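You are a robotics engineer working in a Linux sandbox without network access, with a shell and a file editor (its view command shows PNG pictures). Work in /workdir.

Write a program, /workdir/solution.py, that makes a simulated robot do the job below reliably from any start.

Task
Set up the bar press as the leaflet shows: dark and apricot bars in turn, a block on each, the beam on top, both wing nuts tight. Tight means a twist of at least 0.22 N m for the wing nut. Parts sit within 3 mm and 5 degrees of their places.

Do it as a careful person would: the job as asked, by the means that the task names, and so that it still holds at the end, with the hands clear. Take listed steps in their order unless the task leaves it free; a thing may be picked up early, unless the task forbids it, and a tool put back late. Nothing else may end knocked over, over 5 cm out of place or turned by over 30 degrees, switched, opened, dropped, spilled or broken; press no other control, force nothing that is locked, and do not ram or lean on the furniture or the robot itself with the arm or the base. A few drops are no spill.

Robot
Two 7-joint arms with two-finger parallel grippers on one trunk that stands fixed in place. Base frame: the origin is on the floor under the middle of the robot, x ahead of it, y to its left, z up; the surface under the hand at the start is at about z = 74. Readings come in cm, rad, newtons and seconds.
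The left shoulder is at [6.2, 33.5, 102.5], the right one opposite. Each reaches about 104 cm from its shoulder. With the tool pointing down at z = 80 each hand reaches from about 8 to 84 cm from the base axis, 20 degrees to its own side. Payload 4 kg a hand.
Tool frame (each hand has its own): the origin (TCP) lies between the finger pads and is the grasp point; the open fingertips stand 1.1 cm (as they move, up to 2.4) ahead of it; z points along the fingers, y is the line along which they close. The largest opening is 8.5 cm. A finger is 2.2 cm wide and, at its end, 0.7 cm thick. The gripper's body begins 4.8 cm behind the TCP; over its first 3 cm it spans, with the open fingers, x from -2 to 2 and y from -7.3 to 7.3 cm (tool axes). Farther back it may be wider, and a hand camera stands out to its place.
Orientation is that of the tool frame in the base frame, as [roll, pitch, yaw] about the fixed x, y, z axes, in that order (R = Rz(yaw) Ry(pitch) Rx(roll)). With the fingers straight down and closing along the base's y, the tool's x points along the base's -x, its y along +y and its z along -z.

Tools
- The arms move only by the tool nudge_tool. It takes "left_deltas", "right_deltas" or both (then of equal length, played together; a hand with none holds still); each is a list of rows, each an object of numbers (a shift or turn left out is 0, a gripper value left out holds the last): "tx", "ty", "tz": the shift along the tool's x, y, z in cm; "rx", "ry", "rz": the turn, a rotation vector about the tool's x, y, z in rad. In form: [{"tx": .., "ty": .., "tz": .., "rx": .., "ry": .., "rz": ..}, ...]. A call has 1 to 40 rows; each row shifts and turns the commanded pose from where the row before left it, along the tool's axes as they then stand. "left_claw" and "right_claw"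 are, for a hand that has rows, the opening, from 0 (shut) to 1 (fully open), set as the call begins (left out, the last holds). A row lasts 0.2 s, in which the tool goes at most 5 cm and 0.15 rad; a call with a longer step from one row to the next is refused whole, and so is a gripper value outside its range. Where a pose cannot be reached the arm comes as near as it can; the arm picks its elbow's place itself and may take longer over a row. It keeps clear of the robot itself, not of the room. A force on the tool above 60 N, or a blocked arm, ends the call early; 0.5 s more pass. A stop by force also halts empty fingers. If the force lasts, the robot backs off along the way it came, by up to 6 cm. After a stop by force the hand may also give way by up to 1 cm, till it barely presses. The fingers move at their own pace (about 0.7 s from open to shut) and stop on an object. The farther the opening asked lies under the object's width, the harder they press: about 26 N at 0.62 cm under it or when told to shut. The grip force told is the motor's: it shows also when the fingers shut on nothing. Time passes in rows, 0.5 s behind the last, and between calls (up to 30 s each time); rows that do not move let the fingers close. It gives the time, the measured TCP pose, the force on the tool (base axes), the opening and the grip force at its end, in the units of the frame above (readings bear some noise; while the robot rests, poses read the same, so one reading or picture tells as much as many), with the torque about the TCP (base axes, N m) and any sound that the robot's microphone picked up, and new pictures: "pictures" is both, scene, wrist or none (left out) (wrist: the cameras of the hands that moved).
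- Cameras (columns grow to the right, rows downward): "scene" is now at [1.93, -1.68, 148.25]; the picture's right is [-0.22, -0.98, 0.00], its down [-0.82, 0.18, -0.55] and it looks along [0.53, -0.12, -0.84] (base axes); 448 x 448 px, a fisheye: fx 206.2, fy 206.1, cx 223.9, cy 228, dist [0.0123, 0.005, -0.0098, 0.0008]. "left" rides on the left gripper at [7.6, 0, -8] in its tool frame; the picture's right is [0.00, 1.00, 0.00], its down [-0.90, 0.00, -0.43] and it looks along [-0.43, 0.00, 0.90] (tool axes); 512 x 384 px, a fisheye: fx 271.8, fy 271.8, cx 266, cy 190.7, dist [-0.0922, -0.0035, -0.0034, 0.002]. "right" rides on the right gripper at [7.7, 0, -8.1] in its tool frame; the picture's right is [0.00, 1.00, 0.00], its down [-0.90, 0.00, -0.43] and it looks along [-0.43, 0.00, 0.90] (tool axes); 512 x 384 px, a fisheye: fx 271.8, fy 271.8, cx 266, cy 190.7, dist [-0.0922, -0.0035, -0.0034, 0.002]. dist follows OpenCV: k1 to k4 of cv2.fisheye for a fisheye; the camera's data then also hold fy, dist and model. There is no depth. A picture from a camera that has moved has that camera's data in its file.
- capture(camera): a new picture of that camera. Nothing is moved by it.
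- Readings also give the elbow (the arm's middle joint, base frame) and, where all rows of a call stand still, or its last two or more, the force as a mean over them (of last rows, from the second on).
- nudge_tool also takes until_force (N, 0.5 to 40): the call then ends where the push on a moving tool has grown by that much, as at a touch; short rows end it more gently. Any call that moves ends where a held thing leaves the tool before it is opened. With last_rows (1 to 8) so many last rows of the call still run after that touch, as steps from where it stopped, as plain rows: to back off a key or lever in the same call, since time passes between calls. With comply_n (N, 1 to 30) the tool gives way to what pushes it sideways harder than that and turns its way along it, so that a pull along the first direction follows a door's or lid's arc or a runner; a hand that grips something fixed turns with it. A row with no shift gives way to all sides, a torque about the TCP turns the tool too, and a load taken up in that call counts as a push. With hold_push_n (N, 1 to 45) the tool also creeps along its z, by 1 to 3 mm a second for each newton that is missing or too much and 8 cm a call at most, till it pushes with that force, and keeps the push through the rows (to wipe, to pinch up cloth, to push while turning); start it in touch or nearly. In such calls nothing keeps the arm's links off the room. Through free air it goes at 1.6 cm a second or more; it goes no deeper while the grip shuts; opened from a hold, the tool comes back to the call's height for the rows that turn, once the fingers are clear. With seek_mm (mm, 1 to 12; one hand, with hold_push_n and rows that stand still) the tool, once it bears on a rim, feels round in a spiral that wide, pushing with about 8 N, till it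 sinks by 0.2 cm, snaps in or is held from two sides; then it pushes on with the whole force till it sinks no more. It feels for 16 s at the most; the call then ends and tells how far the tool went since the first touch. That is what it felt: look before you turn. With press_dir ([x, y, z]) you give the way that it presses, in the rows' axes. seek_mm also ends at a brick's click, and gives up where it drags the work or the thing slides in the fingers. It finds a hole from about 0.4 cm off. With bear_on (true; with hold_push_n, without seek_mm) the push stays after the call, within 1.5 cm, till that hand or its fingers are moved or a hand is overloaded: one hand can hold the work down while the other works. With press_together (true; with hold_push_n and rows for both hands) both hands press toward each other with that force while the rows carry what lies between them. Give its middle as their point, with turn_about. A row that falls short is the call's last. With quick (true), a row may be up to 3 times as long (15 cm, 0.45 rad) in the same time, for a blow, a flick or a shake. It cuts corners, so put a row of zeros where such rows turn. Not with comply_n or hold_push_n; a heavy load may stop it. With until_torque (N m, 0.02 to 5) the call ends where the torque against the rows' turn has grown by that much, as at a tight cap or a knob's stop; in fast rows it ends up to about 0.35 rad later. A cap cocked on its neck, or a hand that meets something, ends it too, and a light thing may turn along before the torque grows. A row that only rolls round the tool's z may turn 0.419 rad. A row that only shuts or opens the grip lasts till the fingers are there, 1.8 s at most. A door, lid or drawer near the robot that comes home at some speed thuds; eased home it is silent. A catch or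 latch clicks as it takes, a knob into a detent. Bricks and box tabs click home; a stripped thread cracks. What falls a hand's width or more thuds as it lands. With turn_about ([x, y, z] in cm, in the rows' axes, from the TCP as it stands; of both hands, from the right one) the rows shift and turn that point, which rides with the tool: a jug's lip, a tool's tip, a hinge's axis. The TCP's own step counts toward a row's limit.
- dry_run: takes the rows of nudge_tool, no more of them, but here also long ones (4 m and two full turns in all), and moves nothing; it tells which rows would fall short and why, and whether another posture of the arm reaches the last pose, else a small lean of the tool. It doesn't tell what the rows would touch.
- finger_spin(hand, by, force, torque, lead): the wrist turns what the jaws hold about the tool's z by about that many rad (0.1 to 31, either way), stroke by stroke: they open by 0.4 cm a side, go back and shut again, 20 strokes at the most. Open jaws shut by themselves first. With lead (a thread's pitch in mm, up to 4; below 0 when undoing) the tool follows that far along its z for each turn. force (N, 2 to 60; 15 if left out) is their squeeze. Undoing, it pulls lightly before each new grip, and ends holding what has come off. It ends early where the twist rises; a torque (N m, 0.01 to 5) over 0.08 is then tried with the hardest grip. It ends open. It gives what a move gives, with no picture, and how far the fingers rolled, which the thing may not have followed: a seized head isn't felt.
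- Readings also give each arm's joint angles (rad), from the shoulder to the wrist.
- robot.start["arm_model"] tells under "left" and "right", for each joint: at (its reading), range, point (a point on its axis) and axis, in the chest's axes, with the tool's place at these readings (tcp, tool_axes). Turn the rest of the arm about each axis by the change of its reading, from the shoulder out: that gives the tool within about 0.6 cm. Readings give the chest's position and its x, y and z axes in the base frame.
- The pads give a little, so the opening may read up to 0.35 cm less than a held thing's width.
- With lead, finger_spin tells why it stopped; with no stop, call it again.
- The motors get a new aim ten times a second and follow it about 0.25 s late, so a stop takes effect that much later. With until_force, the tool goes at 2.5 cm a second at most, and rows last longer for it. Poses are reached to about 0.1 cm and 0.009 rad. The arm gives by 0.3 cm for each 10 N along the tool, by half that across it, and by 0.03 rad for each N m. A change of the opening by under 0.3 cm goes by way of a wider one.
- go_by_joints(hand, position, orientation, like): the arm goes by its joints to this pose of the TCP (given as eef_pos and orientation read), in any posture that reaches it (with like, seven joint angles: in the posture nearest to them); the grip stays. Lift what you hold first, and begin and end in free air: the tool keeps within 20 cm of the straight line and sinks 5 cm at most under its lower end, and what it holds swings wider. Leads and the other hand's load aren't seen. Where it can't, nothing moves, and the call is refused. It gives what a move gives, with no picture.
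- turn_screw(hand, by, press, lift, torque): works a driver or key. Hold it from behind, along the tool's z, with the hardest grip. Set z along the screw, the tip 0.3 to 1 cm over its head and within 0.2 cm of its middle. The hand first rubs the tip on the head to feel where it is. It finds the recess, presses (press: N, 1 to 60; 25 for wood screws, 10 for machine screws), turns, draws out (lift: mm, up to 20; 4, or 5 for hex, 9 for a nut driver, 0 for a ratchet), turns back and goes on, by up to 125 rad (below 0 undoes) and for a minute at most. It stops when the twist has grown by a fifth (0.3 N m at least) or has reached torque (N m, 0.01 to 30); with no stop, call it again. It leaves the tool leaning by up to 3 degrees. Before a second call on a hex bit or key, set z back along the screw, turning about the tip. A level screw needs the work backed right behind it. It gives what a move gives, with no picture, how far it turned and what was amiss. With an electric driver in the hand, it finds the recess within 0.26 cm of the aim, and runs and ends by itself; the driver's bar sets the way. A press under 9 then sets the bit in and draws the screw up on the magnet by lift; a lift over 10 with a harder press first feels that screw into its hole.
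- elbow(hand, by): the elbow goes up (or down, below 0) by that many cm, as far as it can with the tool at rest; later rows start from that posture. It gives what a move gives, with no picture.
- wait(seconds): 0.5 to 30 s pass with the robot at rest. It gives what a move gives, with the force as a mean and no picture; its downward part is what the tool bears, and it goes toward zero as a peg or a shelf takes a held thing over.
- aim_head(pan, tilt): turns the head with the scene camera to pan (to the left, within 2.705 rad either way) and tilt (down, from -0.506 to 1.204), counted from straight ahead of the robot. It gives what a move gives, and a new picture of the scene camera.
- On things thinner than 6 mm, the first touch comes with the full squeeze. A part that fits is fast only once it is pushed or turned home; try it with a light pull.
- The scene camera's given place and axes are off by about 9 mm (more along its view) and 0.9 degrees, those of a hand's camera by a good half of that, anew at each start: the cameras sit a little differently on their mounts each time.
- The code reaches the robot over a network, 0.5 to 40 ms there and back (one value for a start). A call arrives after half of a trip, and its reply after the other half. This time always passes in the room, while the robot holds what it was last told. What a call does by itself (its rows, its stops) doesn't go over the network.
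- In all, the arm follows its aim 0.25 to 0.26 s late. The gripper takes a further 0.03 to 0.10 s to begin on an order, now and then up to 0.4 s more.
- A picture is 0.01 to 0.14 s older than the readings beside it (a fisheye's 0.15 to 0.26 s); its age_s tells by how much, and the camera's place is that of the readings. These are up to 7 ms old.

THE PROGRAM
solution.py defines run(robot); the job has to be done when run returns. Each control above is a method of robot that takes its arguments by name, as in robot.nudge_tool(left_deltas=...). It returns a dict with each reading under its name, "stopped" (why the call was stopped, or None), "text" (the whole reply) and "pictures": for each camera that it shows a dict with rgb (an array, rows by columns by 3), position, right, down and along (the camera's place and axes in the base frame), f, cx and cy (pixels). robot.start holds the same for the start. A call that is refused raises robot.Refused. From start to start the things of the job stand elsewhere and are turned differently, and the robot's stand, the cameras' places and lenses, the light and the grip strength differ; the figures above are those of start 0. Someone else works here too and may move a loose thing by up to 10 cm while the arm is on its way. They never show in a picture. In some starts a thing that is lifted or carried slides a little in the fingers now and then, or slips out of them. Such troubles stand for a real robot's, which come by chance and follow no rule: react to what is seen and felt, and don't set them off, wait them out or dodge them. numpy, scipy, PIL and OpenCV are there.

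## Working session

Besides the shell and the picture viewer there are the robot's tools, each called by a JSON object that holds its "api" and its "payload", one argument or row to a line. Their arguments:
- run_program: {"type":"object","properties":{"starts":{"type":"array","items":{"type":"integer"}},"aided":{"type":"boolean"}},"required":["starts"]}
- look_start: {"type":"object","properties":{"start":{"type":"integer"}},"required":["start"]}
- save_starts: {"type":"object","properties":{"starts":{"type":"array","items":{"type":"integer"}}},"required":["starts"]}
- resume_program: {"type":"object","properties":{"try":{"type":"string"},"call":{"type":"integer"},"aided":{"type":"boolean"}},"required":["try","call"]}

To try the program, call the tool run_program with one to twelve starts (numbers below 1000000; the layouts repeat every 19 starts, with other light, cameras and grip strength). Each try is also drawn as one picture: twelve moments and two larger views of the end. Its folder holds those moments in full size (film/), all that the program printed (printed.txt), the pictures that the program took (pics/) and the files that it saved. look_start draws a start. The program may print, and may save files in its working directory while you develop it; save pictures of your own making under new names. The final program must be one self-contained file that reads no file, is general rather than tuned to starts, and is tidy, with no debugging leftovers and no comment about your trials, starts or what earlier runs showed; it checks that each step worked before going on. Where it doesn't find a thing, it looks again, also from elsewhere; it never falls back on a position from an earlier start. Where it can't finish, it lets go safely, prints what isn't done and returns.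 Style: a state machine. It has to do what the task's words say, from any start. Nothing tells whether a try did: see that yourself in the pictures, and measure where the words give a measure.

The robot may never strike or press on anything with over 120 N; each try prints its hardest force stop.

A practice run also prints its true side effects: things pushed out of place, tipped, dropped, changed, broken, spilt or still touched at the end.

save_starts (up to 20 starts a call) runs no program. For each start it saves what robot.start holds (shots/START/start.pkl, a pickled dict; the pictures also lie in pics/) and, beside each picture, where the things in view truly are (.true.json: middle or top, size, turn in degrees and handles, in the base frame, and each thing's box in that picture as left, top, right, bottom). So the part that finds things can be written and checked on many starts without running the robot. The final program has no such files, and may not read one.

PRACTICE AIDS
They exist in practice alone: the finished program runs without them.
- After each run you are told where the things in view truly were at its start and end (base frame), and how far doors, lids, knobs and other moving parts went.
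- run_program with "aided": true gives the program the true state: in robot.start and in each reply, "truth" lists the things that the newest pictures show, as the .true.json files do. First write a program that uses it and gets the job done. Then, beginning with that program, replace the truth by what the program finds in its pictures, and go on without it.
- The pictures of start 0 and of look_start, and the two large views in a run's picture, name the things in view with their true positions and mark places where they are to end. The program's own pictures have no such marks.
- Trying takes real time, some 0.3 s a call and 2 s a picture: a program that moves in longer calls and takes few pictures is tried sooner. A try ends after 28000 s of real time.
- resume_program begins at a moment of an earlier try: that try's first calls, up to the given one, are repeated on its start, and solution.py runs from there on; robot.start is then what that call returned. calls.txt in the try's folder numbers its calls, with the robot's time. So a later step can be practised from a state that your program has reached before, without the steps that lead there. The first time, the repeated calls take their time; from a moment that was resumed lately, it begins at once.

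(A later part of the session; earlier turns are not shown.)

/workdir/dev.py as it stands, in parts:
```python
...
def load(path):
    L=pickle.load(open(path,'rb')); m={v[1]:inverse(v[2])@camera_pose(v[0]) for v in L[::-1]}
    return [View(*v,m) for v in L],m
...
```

View /workdir/v/a.png

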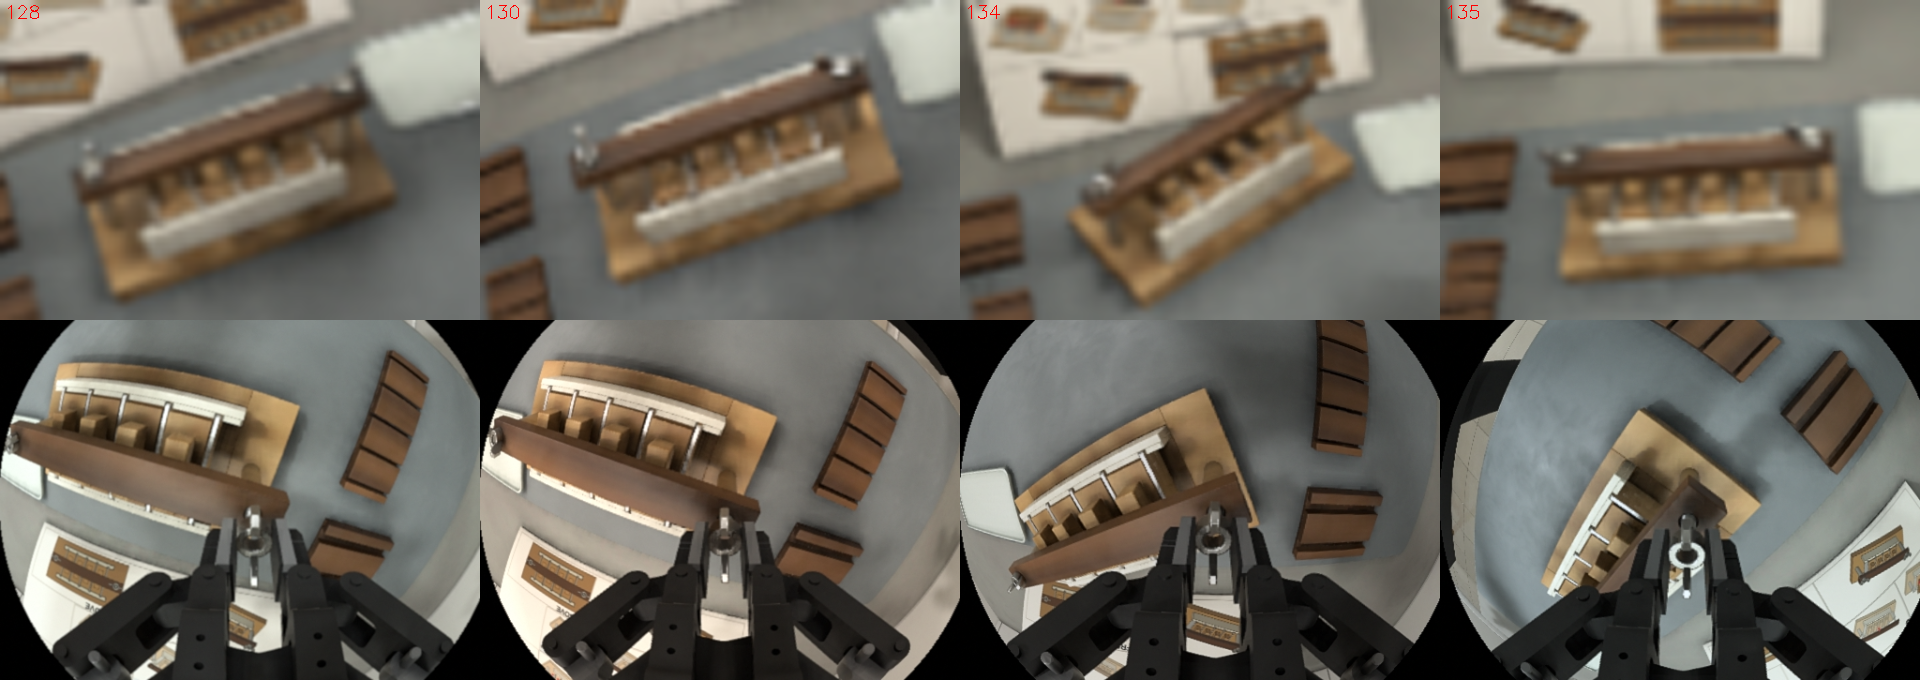

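{"api": "run_program", "payload": {
  "starts": [136,137,138,139,140,141,142,143,144,145,146,147]
}}

```text
start 136: the program ran to its end; ended at 1300 s after 765 calls; force stops 0; side effects: none; picture: runs/045_start136/film.png
truly, at the start (base frame, cm): press base middle [51.8, 6.0, 80.7], turned -90.0 degrees; side wall middle [56.4, 31.0, 78.1], turned -90.0 degrees; side wall middle [61.2, 31.0, 78.1], turned -90.0 degrees; cross plate middle [36.0, 28.5, 77.6], turned -90.0 degrees; cross plate middle [39.4, 28.5, 77.6], turned -90.0 degrees; cross plate middle [42.8, 28.5, 77.6], turned -90.0 degrees; cross plate middle [46.2, 28.5, 77.6], turned -90.0 degrees; cross plate middle [49.6, 28.5, 77.6], turned -90.0 degrees; dark bar middle [57.1, -22.5, 76.8], turned 145.0 degrees; press block middle [37.5, -13.0, 77.2], turned 155.0 degrees; apricot bar middle [69.1, -28.2, 75.5], turned 36.0 degrees; press block middle [30.5, -24.0, 77.2], turned -165.0 degrees; dark bar middle [41.3, -39.1, 75.7], turned -131.0 degrees; press block middle [45.9, -13.7, 77.2], turned 15.0 degrees; apricot bar middle [50.7, -39.5, 75.0], turned -56.0 degrees; press block middle [39.5, -30.4, 77.2], turned 116.0 degrees
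truly, at the end (base frame, cm): press base middle [51.8, 6.0, 80.7], turned -90.0 degrees; side wall middle [56.3, 6.0, 79.0], turned -90.0 degrees; side wall middle [47.2, 6.0, 79.0], turned 90.0 degrees; cross plate middle [51.7, -1.2, 79.6], turned -1.0 degrees; cross plate middle [51.7, 13.2, 79.6], turned 0.0 degrees; cross plate middle [51.7, 2.4, 79.6], turned 0.0 degrees; cross plate middle [51.7, 9.6, 79.6], turned 0.0 degrees; cross plate middle [51.7, 6.0, 79.6], turned 0.0 degrees; press block middle [51.7, 7.7, 81.6], turned 90.0 degrees; press block middle [51.7, 0.6, 81.6], turned -90.0 degrees; press block middle [51.7, 11.4, 81.6], turned 90.0 degrees; press block middle [51.7, 4.2, 81.6], turned 89.0 degrees; press beam middle [51.7, 6.0, 84.2], turned -90.0 degrees; wing nut middle [51.8, -4.8, 86.2], turned -103.0 degrees; wing nut middle [51.7, 16.8, 86.2], turned -83.0 degrees; plate holder middle [42.6, 28.5, 76.1], turned -91.0 degrees
A wing nut is tight at 0.41 N m.
A wing nut is tight at 0.39 N m.
The press is set up and both wing nuts are tight.

start 137: the program ran to its end; ended at 1436 s after 830 calls; force stops 0; side effects: none; picture: runs/045_start137/film.png
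truly, at the start (base frame, cm): press base middle [60.0, 3.2, 80.7], turned 2.0 degrees; side wall middle [61.4, 21.0, 78.1], turned -90.0 degrees; side wall middle [66.2, 21.0, 78.1], turned -90.0 degrees; cross plate middle [41.0, 18.5, 77.6], turned -90.0 degrees; cross plate middle [44.4, 18.5, 77.6], turned -90.0 degrees; cross plate middle [47.8, 18.5, 77.6], turned -90.0 degrees; cross plate middle [51.2, 18.5, 77.6], turned -90.0 degrees; cross plate middle [54.6, 18.5, 77.6], turned -90.0 degrees; dark bar middle [63.3, -34.8, 76.8], turned 88.0 degrees; press block middle [50.5, -27.6, 77.2], turned -170.0 degrees; apricot bar middle [64.7, -48.4, 75.0], turned -100.0 degrees; press block middle [42.0, -41.2, 77.2], turned 160.0 degrees; dark bar middle [69.9, -16.3, 76.4], turned 116.0 degrees; press block middle [50.8, -34.5, 77.2], turned -90.0 degrees; apricot bar middle [62.5, -26.6, 76.8], turned -49.0 degrees; press block middle [52.7, -49.0, 75.8], turned 104.0 degrees
truly, at the end (base frame, cm): press base middle [60.1, 3.3, 80.7], turned 2.0 degrees; side wall middle [60.2, -1.2, 79.0], turned -178.0 degrees; side wall middle [60.0, 7.9, 79.0], turned 2.0 degrees; cross plate middle [52.9, 3.1, 79.6], turned -88.0 degrees; cross plate middle [67.2, 3.6, 79.6], turned 91.0 degrees; cross plate middle [56.5, 3.2, 79.6], turned -88.0 degrees; cross plate middle [63.6, 3.5, 79.6], turned -89.0 degrees; cross plate middle [60.0, 3.4, 79.6], turned -89.0 degrees; press block middle [58.2, 3.4, 81.6], turned -178.0 degrees; press block middle [54.7, 3.3, 81.6], turned -178.0 degrees; press block middle [65.4, 3.6, 81.6], turned -178.0 degrees; press block middle [61.8, 3.5, 81.6], turned -178.0 degrees; press beam middle [60.0, 3.4, 84.2], turned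 -178.0 degrees; wing nut middle [70.9, 3.7, 86.2], turned 97.0 degrees; wing nut middle [49.3, 3.0, 86.2], turned 166.0 degrees; plate holder middle [47.6, 18.5, 76.1], turned -90.0 degrees
Setback in insert: the dark bar seems to have shifted in the fingers.
Setback in pick: the beam has slipped out of the fingers.
Setback in pick: the beam has slipped out of the fingers.
A wing nut is tight at 0.40 N m.
A wing nut is tight at 0.43 N m.
The press is set up and both wing nuts are tight.

start 138: the program ran to its end; ended at 1695 s after 951 calls; force stops 0; side effects: none; picture: runs/045_start138/film.png
truly, at the start (base frame, cm): press base middle [39.8, 3.3, 80.7], turned -91.0 degrees; side wall middle [47.8, 26.2, 78.1], turned -92.0 degrees; side wall middle [52.6, 26.1, 78.1], turned -92.0 degrees; cross plate middle [27.3, 24.3, 77.6], turned -92.0 degrees; cross plate middle [30.7, 24.2, 77.6], turned -92.0 degrees; cross plate middle [34.1, 24.1, 77.6], turned -92.0 degrees; cross plate middle [37.5, 24.0, 77.6], turned -92.0 degrees; cross plate middle [40.9, 23.9, 77.6], turned -92.0 degrees; dark bar middle [58.6, -11.7, 75.0], turned -5.0 degrees; press block middle [36.0, -17.0, 77.2], turned -92.0 degrees; apricot bar middle [48.4, -25.5, 76.8], turned 38.0 degrees; press block middle [35.5, -22.0, 77.2], turned 81.0 degrees; dark bar middle [45.8, -42.2, 75.6], turned -92.0 degrees; press block middle [31.5, -43.1, 76.6], turned -141.0 degrees; apricot bar middle [49.2, -17.6, 76.8], turned -95.0 degrees; press block middle [29.7, -32.3, 77.2], turned 85.0 degrees
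truly, at the end (base frame, cm): press base middle [39.9, 3.3, 80.7], turned -91.0 degrees; side wall middle [35.3, 3.4, 79.0], turned 89.0 degrees; side wall middle [44.4, 3.2, 79.0], turned -91.0 degrees; cross plate middle [39.7, -3.9, 79.6], turned -1.0 degrees; cross plate middle [40.0, 10.5, 79.6], turned -1.0 degrees; cross plate middle [39.8, -0.3, 79.6], turned -1.0 degrees; cross plate middle [40.0, 6.9, 79.6], turned -1.0 degrees; cross plate middle [39.8, 3.3, 79.6], turned -1.0 degrees; press block middle [39.9, 8.6, 81.6], turned -91.0 degrees; press block middle [39.9, 5.1, 81.6], turned 89.0 degrees; press block middle [39.7, -2.0, 81.6], turned -91.0 degrees; press block middle [39.9, 1.5, 81.6], turned 89.0 degrees; press beam middle [39.8, 3.3, 84.2], turned 89.0 degrees; wing nut middle [40.0, 14.1, 86.2], turned 97.0 degrees; wing nut middle [39.7, -7.5, 86.2], turned -21.0 degrees; plate holder middle [34.1, 24.1, 76.1], turned -92.0 degrees
Setback in align: the left arm was stopped in row 2 (left hand): the held thing left the tool; the commanded pose is now the measured one.
A wing nut is tight at 0.40 N m.
A wing nut is tight at 0.36 N m.
The press is set up and both wing nuts are tight.

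start 139: the program ran to its end; ended at 1519 s after 886 calls; force stops 0; side effects: none; picture: runs/045_start139/film.png
truly, at the start (base frame, cm): press base middle [46.1, 2.6, 80.7], turned -91.0 degrees; side wall middle [51.1, 27.5, 78.1], turned -91.0 degrees; side wall middle [55.9, 27.5, 78.1], turned -91.0 degrees; cross plate middle [30.6, 25.3, 77.6], turned -91.0 degrees; cross plate middle [34.0, 25.3, 77.6], turned -91.0 degrees; cross plate middle [37.4, 25.2, 77.6], turned -91.0 degrees; cross plate middle [40.8, 25.2, 77.6], turned -91.0 degrees; cross plate middle [44.2, 25.1, 77.6], turned -91.0 degrees; dark bar middle [30.3, -31.3, 76.4], turned 105.0 degrees; press block middle [49.0, -45.0, 75.8], turned 54.0 degrees; apricot bar middle [58.2, -6.0, 76.4], turned 79.0 degrees; press block middle [31.5, -42.6, 75.8], turned -89.0 degrees; dark bar middle [54.2, -26.0, 76.8], turned 143.0 degrees; press block middle [41.2, -25.7, 77.2], turned 43.0 degrees; apricot bar middle [64.1, -31.9, 75.0], turned 64.0 degrees; press block middle [38.1, -16.4, 77.2], turned 127.0 degrees
truly, at the end (base frame, cm): press base middle [46.1, 2.6, 80.7], turned -91.0 degrees; side wall middle [41.6, 2.7, 79.0], turned 89.0 degrees; side wall middle [50.6, 2.6, 79.0], turned -91.0 degrees; cross plate middle [46.1, -4.6, 79.6], turned 179.0 degrees; cross plate middle [46.2, 9.8, 79.6], turned -1.0 degrees; cross plate middle [46.0, -1.0, 79.6], turned -1.0 degrees; cross plate middle [46.2, 6.2, 79.6], turned -1.0 degrees; cross plate middle [46.1, 2.6, 79.6], turned -1.0 degrees; press block middle [46.1, 8.0, 81.6], turned 89.0 degrees; press block middle [46.0, -2.7, 81.6], turned -91.0 degrees; press block middle [46.0,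 0.8, 81.6], turned 89.0 degrees; press block middle [46.1, 4.4, 81.6], turned -91.0 degrees; press beam middle [46.1, 2.6, 84.2], turned -91.0 degrees; wing nut middle [45.9, -8.2, 86.2], turned 60.0 degrees; wing nut middle [46.3, 13.4, 86.2], turned -177.0 degrees; plate holder middle [37.6, 25.2, 76.1], turned -91.0 degrees
Setback in align: the wall has slipped out of the fingers.
Setback in insert: the block seems to have shifted in the fingers.
Setback in insert: the block seems to have shifted in the fingers.
A wing nut is tight at 0.38 N m.
Setback in align: the left arm was stopped in row 12 (left hand): the held thing left the tool; the commanded pose is now the measured one.
A wing nut is tight at 0.43 N m.
The press is set up and both wing nuts are tight.

start 140: the program ran to its end; ended at 1445 s after 816 calls; force stops 0; side effects: none; picture: runs/045_start140/film.png
truly, at the start (base frame, cm): press base middle [59.4, 5.8, 80.7], turned 178.0 degrees; side wall middle [60.4, 37.0, 78.1], turned -89.0 degrees; side wall middle [65.2, 37.1, 78.1], turned -89.0 degrees; cross plate middle [40.1, 34.1, 77.6], turned -89.0 degrees; cross plate middle [43.5, 34.1, 77.6], turned -89.0 degrees; cross plate middle [46.9, 34.2, 77.6], turned -89.0 degrees; cross plate middle [50.3, 34.3, 77.6], turned -89.0 degrees; cross plate middle [53.7, 34.4, 77.6], turned -89.0 degrees; dark bar middle [37.1, -16.1, 76.4], turned -2.0 degrees; press block middle [49.6, 18.2, 77.2], turned -46.0 degrees; apricot bar middle [74.7, -17.8, 75.0], turned -172.0 degrees; press block middle [47.8, -25.2, 77.2], turned 128.0 degrees; dark bar middle [68.9, -32.6, 75.0], turned 95.0 degrees; press block middle [48.7, -11.7, 77.2], turned 141.0 degrees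; apricot bar middle [45.1, -33.4, 75.0], turned -92.0 degrees; press block middle [38.3, -25.4, 77.2], turned -144.0 degrees
truly, at the end (base frame, cm): press base middle [59.2, 5.8, 80.7], turned 178.0 degrees; side wall middle [59.4, 10.3, 79.0], turned -2.0 degrees; side wall middle [59.1, 1.3, 79.0], turned 178.0 degrees; cross plate middle [66.4, 5.5, 79.6], turned 88.0 degrees; cross plate middle [52.0, 6.0, 79.6], turned 88.0 degrees; cross plate middle [62.8, 5.6, 79.6], turned 88.0 degrees; cross plate middle [55.7, 5.9, 79.6], turned 88.0 degrees; cross plate middle [59.3, 5.8, 79.6], turned 88.0 degrees; press block middle [54.0, 5.9, 81.6], turned 178.0 degrees; press block middle [57.5, 5.7, 81.6], turned -2.0 degrees; press block middle [61.0, 5.6, 81.6], turned -2.0 degrees; press block middle [64.5, 5.6, 81.6], turned -2.0 degrees; press beam middle [59.3, 5.8, 84.2], turned 178.0 degrees; wing nut middle [48.4, 6.1, 86.2], turned 83.0 degrees; wing nut middle [70.0, 5.4, 86.2], turned -97.0 degrees; plate holder middle [46.8, 34.2, 76.1], turned -89.0 degrees
Setback in inspect: the plate is not where it was.
Setback in insert: the dark bar seems to have shifted in the fingers.
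A wing nut is tight at 0.43 N m.
A wing nut is tight at 0.57 N m.
The press is set up and both wing nuts are tight.

start 141: the program ran to its end; ended at 1397 s after 798 calls; force stops 0; side effects: none; picture: runs/045_start141/film.png
truly, at the start (base frame, cm): press base middle [41.8, 6.0, 80.7], turned -90.0 degrees; side wall middle [46.4, 31.0, 78.1], turned -90.0 degrees; side wall middle [51.2, 31.0, 78.1], turned -90.0 degrees; cross plate middle [26.0, 28.5, 77.6], turned -90.0 degrees; cross plate middle [29.4, 28.5, 77.6], turned -90.0 degrees; cross plate middle [32.8, 28.5, 77.6], turned -90.0 degrees; cross plate middle [36.2, 28.5, 77.6], turned -90.0 degrees; cross plate middle [39.6, 28.5, 77.6], turned -90.0 degrees; dark bar middle [58.5, -21.4, 75.0], turned -160.0 degrees; press block middle [35.2, -10.1, 77.2], turned -85.0 degrees; apricot bar middle [54.4, 4.6, 76.4], turned 48.0 degrees; press block middle [37.7, -29.9, 77.2], turned 147.0 degrees; dark bar middle [48.3, -18.7, 76.8], turned -90.0 degrees; press block middle [26.8, -28.7, 77.2], turned -46.0 degrees; apricot bar middle [52.5, -39.6, 75.5], turned 93.0 degrees; press block middle [23.6, -12.5, 77.2], turned -5.0 degrees
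truly, at the end (base frame, cm): press base middle [41.8, 6.0, 80.7], turned -90.0 degrees; side wall middle [46.3, 6.0, 79.0], turned -90.0 degrees; side wall middle [37.3, 6.1, 79.0], turned 90.0 degrees; cross plate middle [41.8, -1.1, 79.6], turned 0.0 degrees; cross plate middle [41.8, 13.2, 79.6], turned 0.0 degrees; cross plate middle [41.8, 2.5, 79.6], turned 0.0 degrees; cross plate middle [41.9, 9.6, 79.6], turned 0.0 degrees; cross plate middle [41.9, 6.0, 79.6], turned 0.0 degrees; press block middle [41.8, 11.4, 81.6], turned -90.0 degrees; press block middle [41.9, 7.8, 81.6], turned -90.0 degrees; press block middle [41.7, 0.7, 81.6], turned 90.0 degrees; press block middle [41.8, 4.3, 81.6], turned 90.0 degrees; press beam middle [41.7, 6.0, 84.2], turned -90.0 degrees; wing nut middle [41.7, -4.8, 86.2], turned -105.0 degrees; wing nut middle [41.9, 16.8, 86.2], turned -95.0 degrees; plate holder middle [32.8, 28.5, 76.1], turned -89.0 degrees
A wing nut is tight at 0.37 N m.
Setback in pick: the nut is not where it was.
A wing nut is tight at 0.50 N m.
The press is set up and both wing nuts are tight.

start 142: the program ran to its end; ended at 1598 s after 880 calls; force stops 0; side effects: none; picture: runs/045_start142/film.png
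truly, at the start (base frame, cm): press base middle [56.8, 1.0, 80.7], turned -90.0 degrees; side wall middle [61.4, 26.0, 78.1], turned -90.0 degrees; side wall middle [66.2, 26.0, 78.1], turned -90.0 degrees; cross plate middle [41.0, 23.5, 77.6], turned -90.0 degrees; cross plate middle [44.4, 23.5, 77.6], turned -90.0 degrees; cross plate middle [47.8, 23.5, 77.6], turned -90.0 degrees; cross plate middle [51.2, 23.5, 77.6], turned -90.0 degrees; cross plate middle [54.6, 23.5, 77.6], turned -90.0 degrees; dark bar middle [64.3, -27.5, 76.8], turned -17.0 degrees; press block middle [76.3, -8.2, 75.4], turned 179.0 degrees; apricot bar middle [73.7, -41.1, 75.0], turned -56.0 degrees; press block middle [72.8, -25.8, 75.8], turned -3.0 degrees; dark bar middle [56.9, -43.8, 75.7], turned -51.0 degrees; press block middle [48.3, -44.6, 76.5], turned 170.0 degrees; apricot bar middle [63.3, -34.9, 76.8], turned -90.0 degrees; press block middle [47.9, -27.1, 77.2], turned 52.0 degrees
truly, at the end (base frame, cm): press base middle [56.8, 1.0, 80.7], turned -90.0 degrees; side wall middle [61.3, 1.1, 79.0], turned -90.0 degrees; side wall middle [52.3, 1.0, 79.0], turned 90.0 degrees; cross plate middle [56.8, -6.1, 79.6], turned 0.0 degrees; cross plate middle [56.9, 4.6, 79.6], turned 0.0 degrees; cross plate middle [56.8, 1.1, 79.6], turned 0.0 degrees; cross plate middle [56.9, -2.6, 79.6], turned 0.0 degrees; press block middle [56.9, -4.3, 81.6], turned 90.0 degrees; press block middle [56.9, 2.8, 81.6], turned 90.0 degrees; press block middle [56.8, -0.7, 81.6], turned 90.0 degrees; press block middle [56.8, 6.4, 81.6], turned 90.0 degrees; press beam middle [56.8, 1.1, 84.2], turned -90.0 degrees; wing nut middle [56.8, -9.8, 86.2], turned -37.0 degrees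; wing nut middle [56.8, 11.8, 86.2], turned -17.0 degrees; plate holder middle [48.0, 23.3, 76.1], turned -90.0 degrees; wall holder middle [63.8, 26.0, 76.2], turned -90.0 degrees
Setback in align: the right arm was stopped in row 13 (right hand): the held thing left the tool; the commanded pose is now the measured one.
Setback in insert: the dark bar seems to have shifted in the fingers.
A wing nut is tight at 0.35 N m.
Setback in pick: the nut is not where it was.
A wing nut is tight at 0.52 N m.
The press is set up and both wing nuts are tight.

start 143: the program ran to its end; ended at 1459 s after 829 calls; force stops 0; side effects: none; picture: runs/045_start143/film.png
truly, at the start (base frame, cm): press base middle [46.8, 5.5, 80.7], turned -89.0 degrees; side wall middle [50.9, 30.6, 78.1], turned -89.0 degrees; side wall middle [55.7, 30.7, 78.1], turned -89.0 degrees; cross plate middle [30.6, 27.7, 77.6], turned -89.0 degrees; cross plate middle [34.0, 27.7, 77.6], turned -89.0 degrees; cross plate middle [37.3, 27.8, 77.6], turned -89.0 degrees; cross plate middle [40.7, 27.9, 77.6], turned -89.0 degrees; cross plate middle [44.1, 28.0, 77.6], turned -89.0 degrees; dark bar middle [64.1, -16.1, 75.5], turned -151.0 degrees; press block middle [37.7, -12.6, 77.2], turned 93.0 degrees; apricot bar middle [54.0, -24.6, 76.8], turned -89.0 degrees; press block middle [42.6, -21.8, 77.2], turned -125.0 degrees; dark bar middle [61.3, 10.8, 76.1], turned -83.0 degrees; press block middle [29.6, -26.9, 77.2], turned 84.0 degrees; apricot bar middle [51.8, -39.1, 75.8], turned 33.0 degrees; press block middle [41.7, -31.1, 77.2], turned -89.0 degrees
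truly, at the end (base frame, cm): press base middle [46.8, 5.7, 80.7], turned -89.0 degrees; side wall middle [42.3, 5.6, 79.0], turned 91.0 degrees; side wall middle [51.3, 5.8, 79.0], turned -89.0 degrees; cross plate middle [46.6, 12.9, 79.6], turned 1.0 degrees; cross plate middle [47.0, -1.5, 79.6], turned 1.0 degrees; cross plate middle [47.0, 2.1, 79.6], turned 1.0 degrees; cross plate middle [46.7, 9.3, 79.6], turned 1.0 degrees; cross plate middle [46.8, 5.7, 79.6], turned 1.0 degrees; press block middle [46.8, 11.0, 81.6], turned 91.0 degrees; press block middle [46.8, 7.5, 81.6], turned -89.0 degrees; press block middle [46.9, 0.3, 81.6], turned 91.0 degrees; press block middle [46.9, 3.9, 81.6], turned 91.0 degrees; press beam middle [46.8, 5.6, 84.2], turned -89.0 degrees; wing nut middle [47.0, -5.1, 86.2], turned -121.0 degrees; wing nut middle [46.6, 16.5, 86.2], turned 158.0 degrees; plate holder middle [37.2, 27.8, 76.1], turned -89.0 degrees
A wing nut is tight at 0.36 N m.
A wing nut is tight at 0.39 N m.
The press is set up and both wing nuts are tight.

start 144: the program ran to its end; ended at 1247 s after 718 calls; force stops 0; side effects: none; picture: runs/045_start144/film.png
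truly, at the start (base frame, cm): press base middle [63.1, 0.3, 80.7], turned 89.0 degrees; side wall middle [66.5, 26.6, 78.1], turned -89.0 degrees; side wall middle [71.3, 26.6, 78.1], turned -89.0 degrees; cross plate middle [46.1, 23.9, 77.6], turned -89.0 degrees; cross plate middle [49.5, 23.9, 77.6], turned -89.0 degrees; cross plate middle [52.9, 24.0, 77.6], turned -89.0 degrees; cross plate middle [56.3, 24.0, 77.6], turned -89.0 degrees; cross plate middle [59.7, 24.0, 77.6], turned -89.0 degrees; dark bar middle [45.7, -21.9, 76.4], turned -68.0 degrees; press block middle [63.5, -43.5, 76.6], turned 39.0 degrees; apricot bar middle [55.9, -45.2, 75.0], turned 2.0 degrees; press block middle [42.2, -11.6, 77.2], turned -32.0 degrees; dark bar middle [75.0, -6.7, 76.4], turned -156.0 degrees; press block middle [49.2, -44.2, 75.8], turned -96.0 degrees; apricot bar middle [80.3, -23.7, 75.0], turned 68.0 degrees; press block middle [42.4, -30.8, 77.2], turned 92.0 degrees
truly, at the end (base frame, cm): press base middle [63.1, 0.3, 80.7], turned 89.0 degrees; side wall middle [58.6, 0.4, 79.0], turned 89.0 degrees; side wall middle [67.6, 0.2, 79.0], turned -91.0 degrees; cross plate middle [63.0, -6.9, 79.6], turned 179.0 degrees; cross plate middle [63.2, 0.3, 79.6], turned -1.0 degrees; cross plate middle [63.3, 7.5, 79.6], turned -1.0 degrees; cross plate middle [63.2, 3.9, 79.6], turned -1.0 degrees; press block middle [63.1, -1.5, 81.6], turned 89.0 degrees; press block middle [63.2, 5.6, 81.6], turned 89.0 degrees; press block middle [63.1, 2.0, 81.6], turned -91.0 degrees; press block middle [63.0, -5.0, 81.6], turned 89.0 degrees; press beam middle [63.1, 0.4, 84.2], turned 89.0 degrees; wing nut middle [63.4, 11.1, 86.2], turned 82.0 degrees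; wing nut middle [62.9, -10.5, 86.2], turned -37.0 degrees; plate holder middle [53.1, 24.0, 76.1], turned -90.0 degrees; wall holder middle [68.8, 26.6, 76.2], turned -90.0 degrees
A wing nut is tight at 0.34 N m.
A wing nut is tight at 0.48 N m.
The press is set up and both wing nuts are tight.

start 145: the program ran to its end; ended at 1563 s after 896 calls; force stops 0; side effects: none; picture: runs/045_start145/film.png
truly, at the start (base frame, cm): press base middle [51.3, 6.4, 80.6], turned 6.0 degrees; side wall middle [51.4, 26.0, 78.1], turned -90.0 degrees; side wall middle [56.2, 26.0, 78.1], turned -90.0 degrees; cross plate middle [31.0, 23.5, 77.6], turned -90.0 degrees; cross plate middle [34.4, 23.5, 77.6], turned -90.0 degrees; cross plate middle [37.8, 23.5, 77.6], turned -90.0 degrees; cross plate middle [41.2, 23.5, 77.6], turned -90.0 degrees; cross plate middle [44.6, 23.5, 77.6], turned -90.0 degrees; dark bar middle [49.7, -42.9, 75.0], turned 89.0 degrees; press block middle [41.5, -44.9, 75.8], turned 91.0 degrees; apricot bar middle [52.2, -21.4, 76.8], turned 141.0 degrees; press block middle [63.8, -29.1, 75.8], turned 172.0 degrees; dark bar middle [59.3, -10.6, 76.4], turned -92.0 degrees; press block middle [41.4, -17.5, 77.2], turned -116.0 degrees; apricot bar middle [50.4, -7.7, 76.4], turned 4.0 degrees; press block middle [29.0, -29.8, 77.2], turned -159.0 degrees
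truly, at the end (base frame, cm): press base middle [51.2, 6.2, 80.6], turned 5.0 degrees; side wall middle [50.9, 10.7, 78.9], turned 5.0 degrees; side wall middle [51.6, 1.8, 78.9], turned -175.0 degrees; cross plate middle [44.1, 5.6, 79.6], turned -85.0 degrees; cross plate middle [58.4, 6.9, 79.4], turned -85.0 degrees; cross plate middle [47.7, 6.0, 79.5], turned -85.0 degrees; cross plate middle [54.8, 6.5, 79.5], turned -85.0 degrees; cross plate middle [51.3, 6.2, 79.5], turned -85.0 degrees; press block middle [49.6, 6.2, 81.5], turned -175.0 degrees; press block middle [56.6, 6.6, 81.4], turned -175.0 degrees; press block middle [53.1, 6.5, 81.5], turned -175.0 degrees; press block middle [46.0, 5.7, 81.5], turned -175.0 degrees; press beam middle [51.2, 6.2, 84.1], turned -175.0 degrees; wing nut middle [40.5, 5.3, 86.2], turned -117.0 degrees; wing nut middle [62.1, 7.1, 85.9], turned -77.0 degrees; plate holder middle [37.3, 23.5, 76.1], turned -90.0 degrees
Setback in pick: the block is not where it was.
A wing nut is tight at 0.37 N m.
A wing nut is tight at 0.39 N m.
The press is set up and both wing nuts are tight.

start 146: the program ran to its end; ended at 1322 s after 770 calls; force stops 0; side effects: none; picture: runs/045_start146/film.png
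truly, at the start (base frame, cm): press base middle [56.8, 1.0, 80.7], turned -90.0 degrees; side wall middle [61.4, 26.0, 78.1], turned -90.0 degrees; side wall middle [66.2, 26.0, 78.1], turned -90.0 degrees; cross plate middle [41.0, 23.5, 77.6], turned -90.0 degrees; cross plate middle [44.4, 23.5, 77.6], turned -90.0 degrees; cross plate middle [47.8, 23.5, 77.6], turned -90.0 degrees; cross plate middle [51.2, 23.5, 77.6], turned -90.0 degrees; cross plate middle [54.6, 23.5, 77.6], turned -90.0 degrees; dark bar middle [74.8, -28.6, 75.0], turned 68.0 degrees; press block middle [51.8, -23.4, 77.2], turned -141.0 degrees; apricot bar middle [62.7, -26.1, 76.8], turned -113.0 degrees; press block middle [40.6, -17.4, 77.2], turned 163.0 degrees; dark bar middle [50.9, -33.5, 76.4], turned -113.0 degrees; press block middle [40.2, -32.7, 77.2], turned 77.0 degrees; apricot bar middle [67.3, -43.2, 75.9], turned -160.0 degrees; press block middle [54.1, -43.7, 75.8], turned -99.0 degrees
truly, at the end (base frame, cm): press base middle [56.8, 1.0, 80.7], turned -90.0 degrees; side wall middle [61.3, 1.0, 79.0], turned -90.0 degrees; side wall middle [52.3, 1.0, 79.0], turned 90.0 degrees; cross plate middle [56.8, -6.1, 79.6], turned 180.0 degrees; cross plate middle [56.9, 8.2, 79.6], turned 180.0 degrees; cross plate middle [56.9, 4.6, 79.6], turned 0.0 degrees; cross plate middle [56.9, 1.0, 79.6], turned 0.0 degrees; cross plate middle [56.8, -2.6, 79.6], turned 0.0 degrees; press block middle [56.7, 6.4, 81.6], turned -90.0 degrees; press block middle [56.8, -0.8, 81.6], turned 90.0 degrees; press block middle [56.9, -4.3, 81.6], turned 90.0 degrees; press block middle [56.9, 2.8, 81.6], turned -90.0 degrees; press beam middle [56.8, 1.0, 84.2], turned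 -90.0 degrees; wing nut middle [56.8, 11.8, 86.2], turned -102.0 degrees; plate holder middle [47.7, 23.5, 76.1], turned -90.0 degrees; wall holder middle [63.8, 26.0, 76.2], turned -90.0 degrees
Setback in pick: the block is not where it was.
A wing nut is tight at 0.43 N m.
A wing nut is tight at 0.38 N m.
The press is set up and both wing nuts are tight.

start 147: the program ran to its end; ended at 1599 s after 879 calls; force stops 0; side effects: none; picture: runs/045_start147/film.png
truly, at the start (base frame, cm): press base middle [51.8, -9.0, 80.7], turned -90.0 degrees; side wall middle [56.4, 16.0, 78.1], turned -90.0 degrees; side wall middle [61.2, 16.0, 78.1], turned -90.0 degrees; cross plate middle [36.0, 13.5, 77.6], turned -90.0 degrees; cross plate middle [39.4, 13.5, 77.6], turned -90.0 degrees; cross plate middle [42.8, 13.5, 77.6], turned -90.0 degrees; cross plate middle [46.2, 13.5, 77.6], turned -90.0 degrees; cross plate middle [49.6, 13.5, 77.6], turned -90.0 degrees; dark bar middle [47.1, -37.9, 76.4], turned 12.0 degrees; press block middle [31.7, -27.7, 77.2], turned -44.0 degrees; apricot bar middle [58.3, -39.3, 76.8], turned -90.0 degrees; press block middle [69.7, -37.7, 75.8], turned -129.0 degrees; dark bar middle [63.0, -4.9, 76.4], turned -9.0 degrees; press block middle [37.6, -42.6, 77.2], turned -166.0 degrees; apricot bar middle [54.2, -53.2, 75.0], turned 95.0 degrees; press block middle [42.5, -57.0, 75.4], turned -94.0 degrees
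truly, at the end (base frame, cm): press base middle [51.7, -8.9, 80.7], turned -91.0 degrees; side wall middle [56.2, -8.9, 79.0], turned -91.0 degrees; side wall middle [47.2, -8.8, 79.0], turned 89.0 degrees; cross plate middle [51.7, -1.7, 79.6], turned -1.0 degrees; cross plate middle [51.7, -16.1, 79.6], turned -1.0 degrees; cross plate middle [51.7, -8.9, 79.6], turned 179.0 degrees; cross plate middle [51.8, -5.3, 79.6], turned -1.0 degrees; cross plate middle [51.8, -12.4, 79.6], turned -1.0 degrees; press block middle [51.8, -10.6, 81.6], turned 89.0 degrees; press block middle [51.8, -3.5, 81.6], turned -91.0 degrees; press block middle [51.8, -7.0, 81.6], turned -90.0 degrees; press block middle [51.8, -14.1, 81.6], turned 89.0 degrees; press beam middle [51.8, -8.8, 84.2], turned 89.0 degrees; wing nut middle [51.6, -19.7, 86.2], turned -59.0 degrees; oblong platter middle [58.3, -36.5, 75.9], turned -90.0 degrees; plate holder middle [43.3, 13.6, 76.1], turned -90.0 degrees
Setback in pick: the plate has slipped out of the fingers.
Setback in insert: the block seems to have shifted in the fingers.
A wing nut is tight at 0.37 N m.
A wing nut is tight at 0.34 N m.
The press is set up and both wing nuts are tight.
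```

```bash
cd /workdir && python bars.py 045 136:51.8,6,-90 137:60,3.2,2 138:39.8,3.3,-91 139:46.1,2.6,-91 140:59.3,5.8,178 141:41.8,6,-90 142:56.8,1,-90 143:46.8,5.6,-89 144:63.1,0.3,89 145:51.3,6.4,6 146:56.8,1,-90 147:51.8,-9,-90 >/dev/null && python - <<'EOF'
import glob,json,numpy as np,cv2
T=[];U=[]
for s,P in ((142,(56.8,1,83)),(144,(63.1,0.3,83)),(146,(56.8,1,83)),(147,(51.7,-8.9,83))):
    f=sorted(glob.glob(f'runs/045_start{s}/film/*.png'))[-1]; im=cv2.imread(f)
    js=sorted(glob.glob(f'runs/045_start{s}/pics/*scene.json'))
    c=json.load(open(js[-1])); v=np.array(P)-np.array(c['position']); l=np.array([v@c['right'],v@c['down'],v@c['along']]); r=np.hypot(*l[:2]); a=np.arctan2(r,l[2])
    px=(np.array([c['cx'],c['cy']])+c['f']*l[:2]/r*a)*400/448+(120,0)
    t=cv2.resize(cv2.getRectSubPix(im,(90,60),tuple(map(float,px))),(480,320),interpolation=cv2.INTER_CUBIC); cv2.putText(t,str(s),(4,18),0,.6,(0,0,255)); T.append(t)
    g=max(glob.glob(f'runs/045_start{s}/pics/*t.png'),key=lambda f:int(f.split('/')[-1].split('_')[0])); U.append(cv2.resize(cv2.imread(g),(480,360)))
cv2.imwrite('v/b.png',np.vstack([np.hstack(T),np.hstack(U)]))
EOF
cat runs/04[45]_start*/printed.txt | grep Setback | sed 's/row [0-9]*//; s/left arm\|right arm/arm/; s/(.* hand)//' | sort | uniq -c | sort -rn
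echo; echo "tries with a loss from the fingers:"; grep -lE "slipped out|left the tool" runs/04[45]_start*/printed.txt | wc -l; cat runs/04[45]_start*/printed.txt | grep -cE "slipped out|left the tool"
echo "tries with a shift:"; grep -lE "shifted" runs/04[45]_start*/printed.txt | wc -l
echo "tries with early touch / not seated:"; grep -lE "too early|does not go" runs/04[45]_start*/printed.txt | wc -l
cat runs/04[45]_start*/printed.txt | grep -o "tight at [0-9.]*" | sort | sed -n '1p;$p'
for d in runs/04[45]_start*; do cmp -s $d/solution.py solution.py || echo differs $d; done; python lint.py; grep -nE "open\(|pickle|truth|import " solution.py
```

```text
      8 Setback in align: the arm was stopped in  : the held thing left the tool; the commanded pose is now the measured one.
      4 Setback in insert: the dark bar seems to have shifted in the fingers.
      3 Setback in pick: the nut is not where it was.
      3 Setback in insert: the block seems to have shifted in the fingers.
      2 Setback in pick: the plate has slipped out of the fingers.
      2 Setback in pick: the block is not where it was.
      2 Setback in pick: the beam has slipped out of the fingers.
      2 Setback in examine: there is no way to take the nut.
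      1 Setback in start_nut: the base is not where it was.
      1 Setback in pick: the block has slipped out of the fingers.
      1 Setback in inspect: the plate is not where it was.
      1 Setback in insert: the wall does not go down into its groove.
      1 Setback in insert: the plate met the press too early.
      1 Setback in insert: the block met the press too early.
      1 Setback in align: the wall has slipped out of the fingers.

tries with a loss from the fingers:
9
14
tries with a shift:
6
tries with early touch / not seated:
3
tight at 0.34
tight at 0.57
unused ['run', '_']
undefined set()
white {'ruddy'}
bluish {'ruddy', 'light'}
busy {'ruddy', 'warm'}
long lines 13 140
5:import contextlib
6:import functools
7:import itertools
8:from collections import Counter
9:from dataclasses import dataclass, replace
11:import cv2
12:import numpy as np
13:from scipy.spatial import cKDTree
14:from scipy.spatial.distance import cdist
15:from scipy.spatial.transform import Rotation
```

View /workdir/v/a.png

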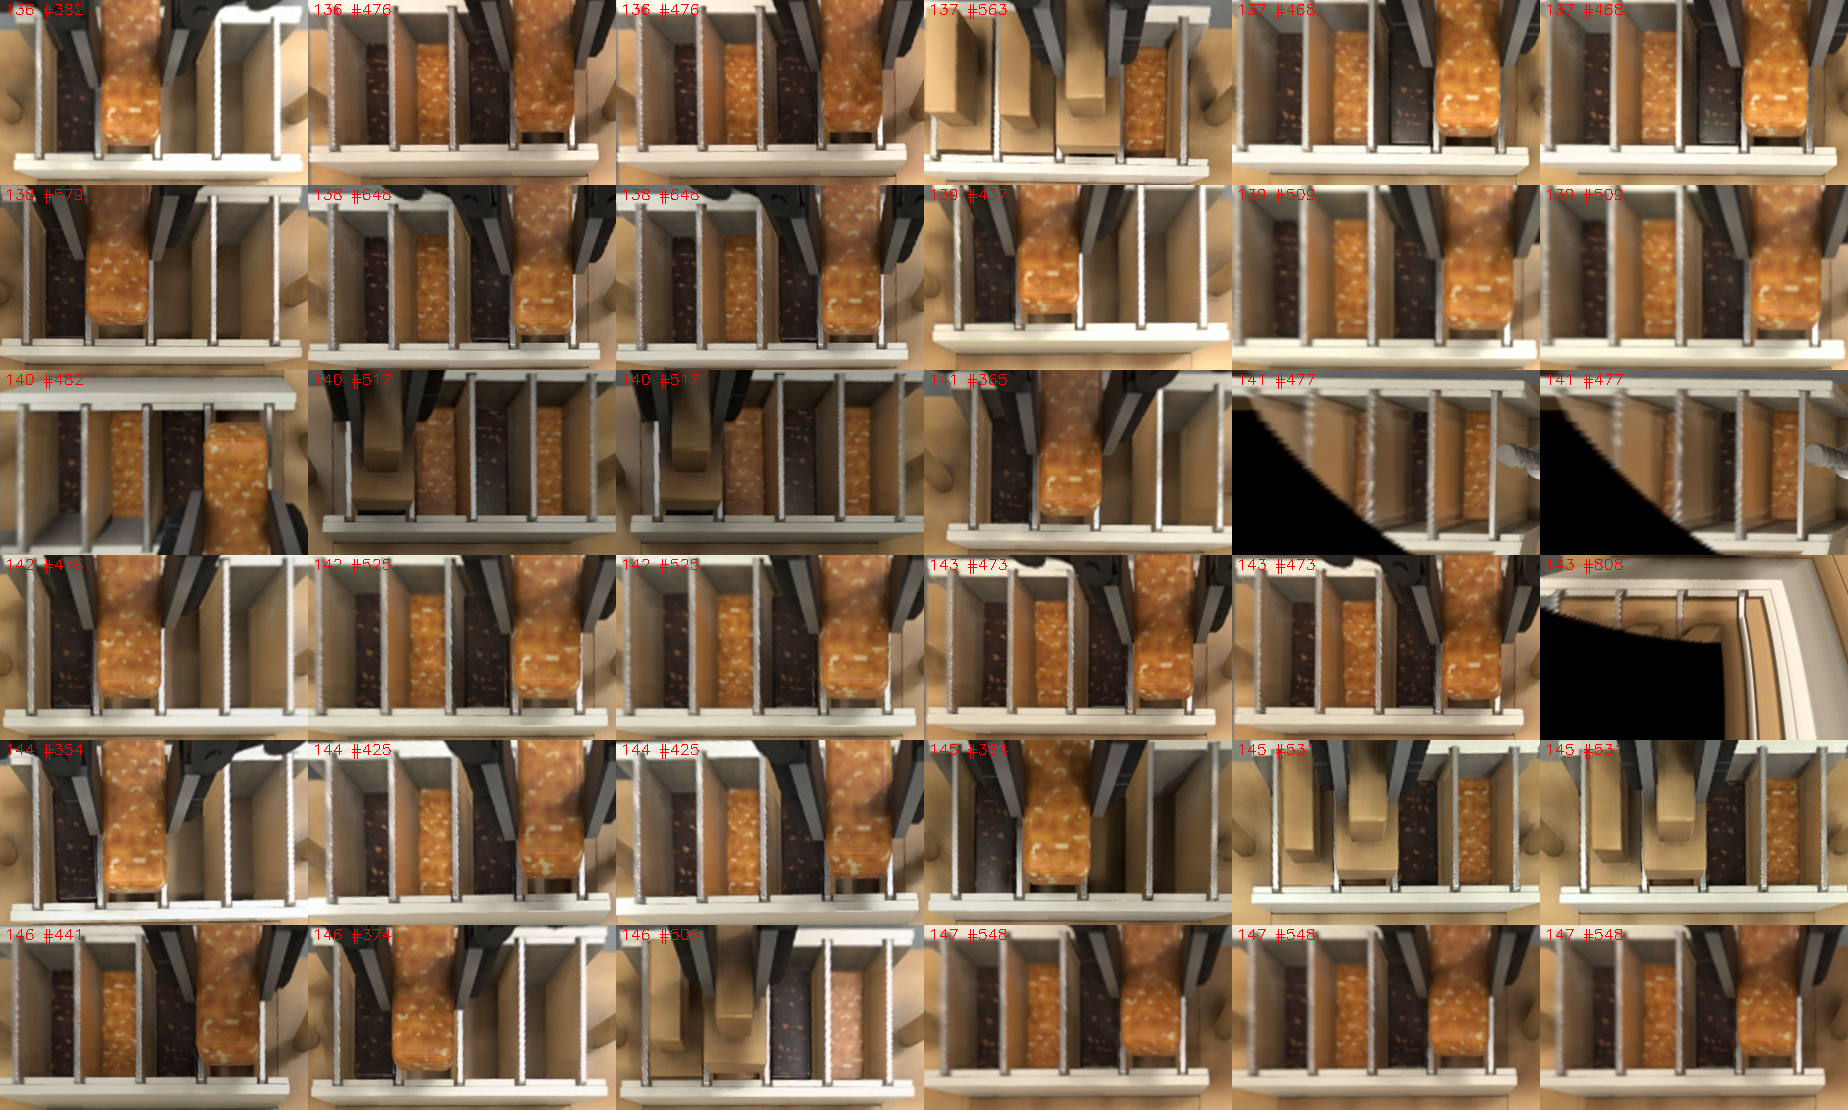

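View /workdir/v/b.png

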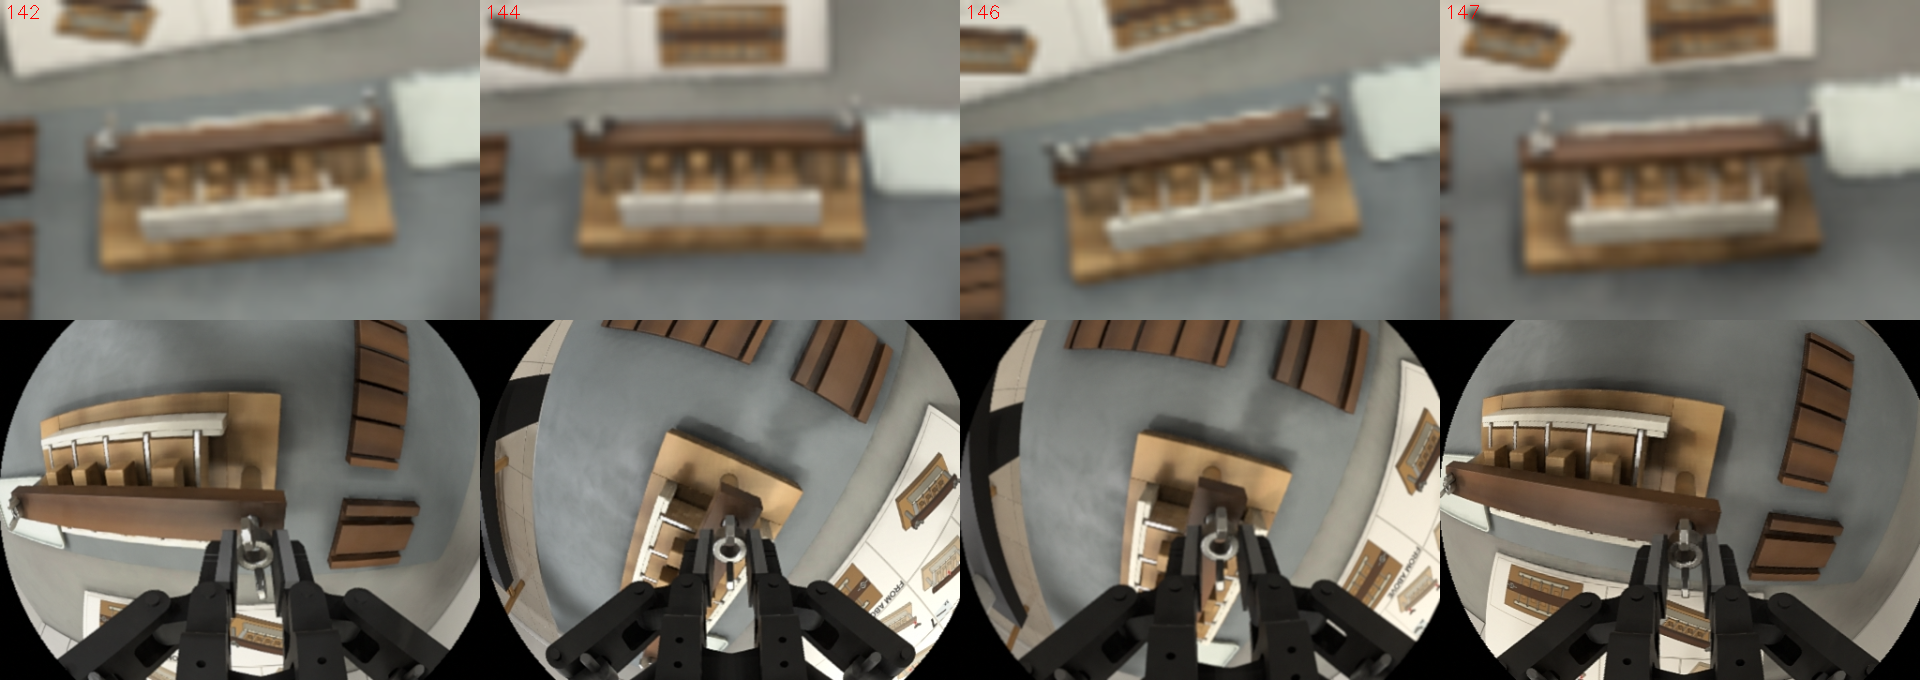

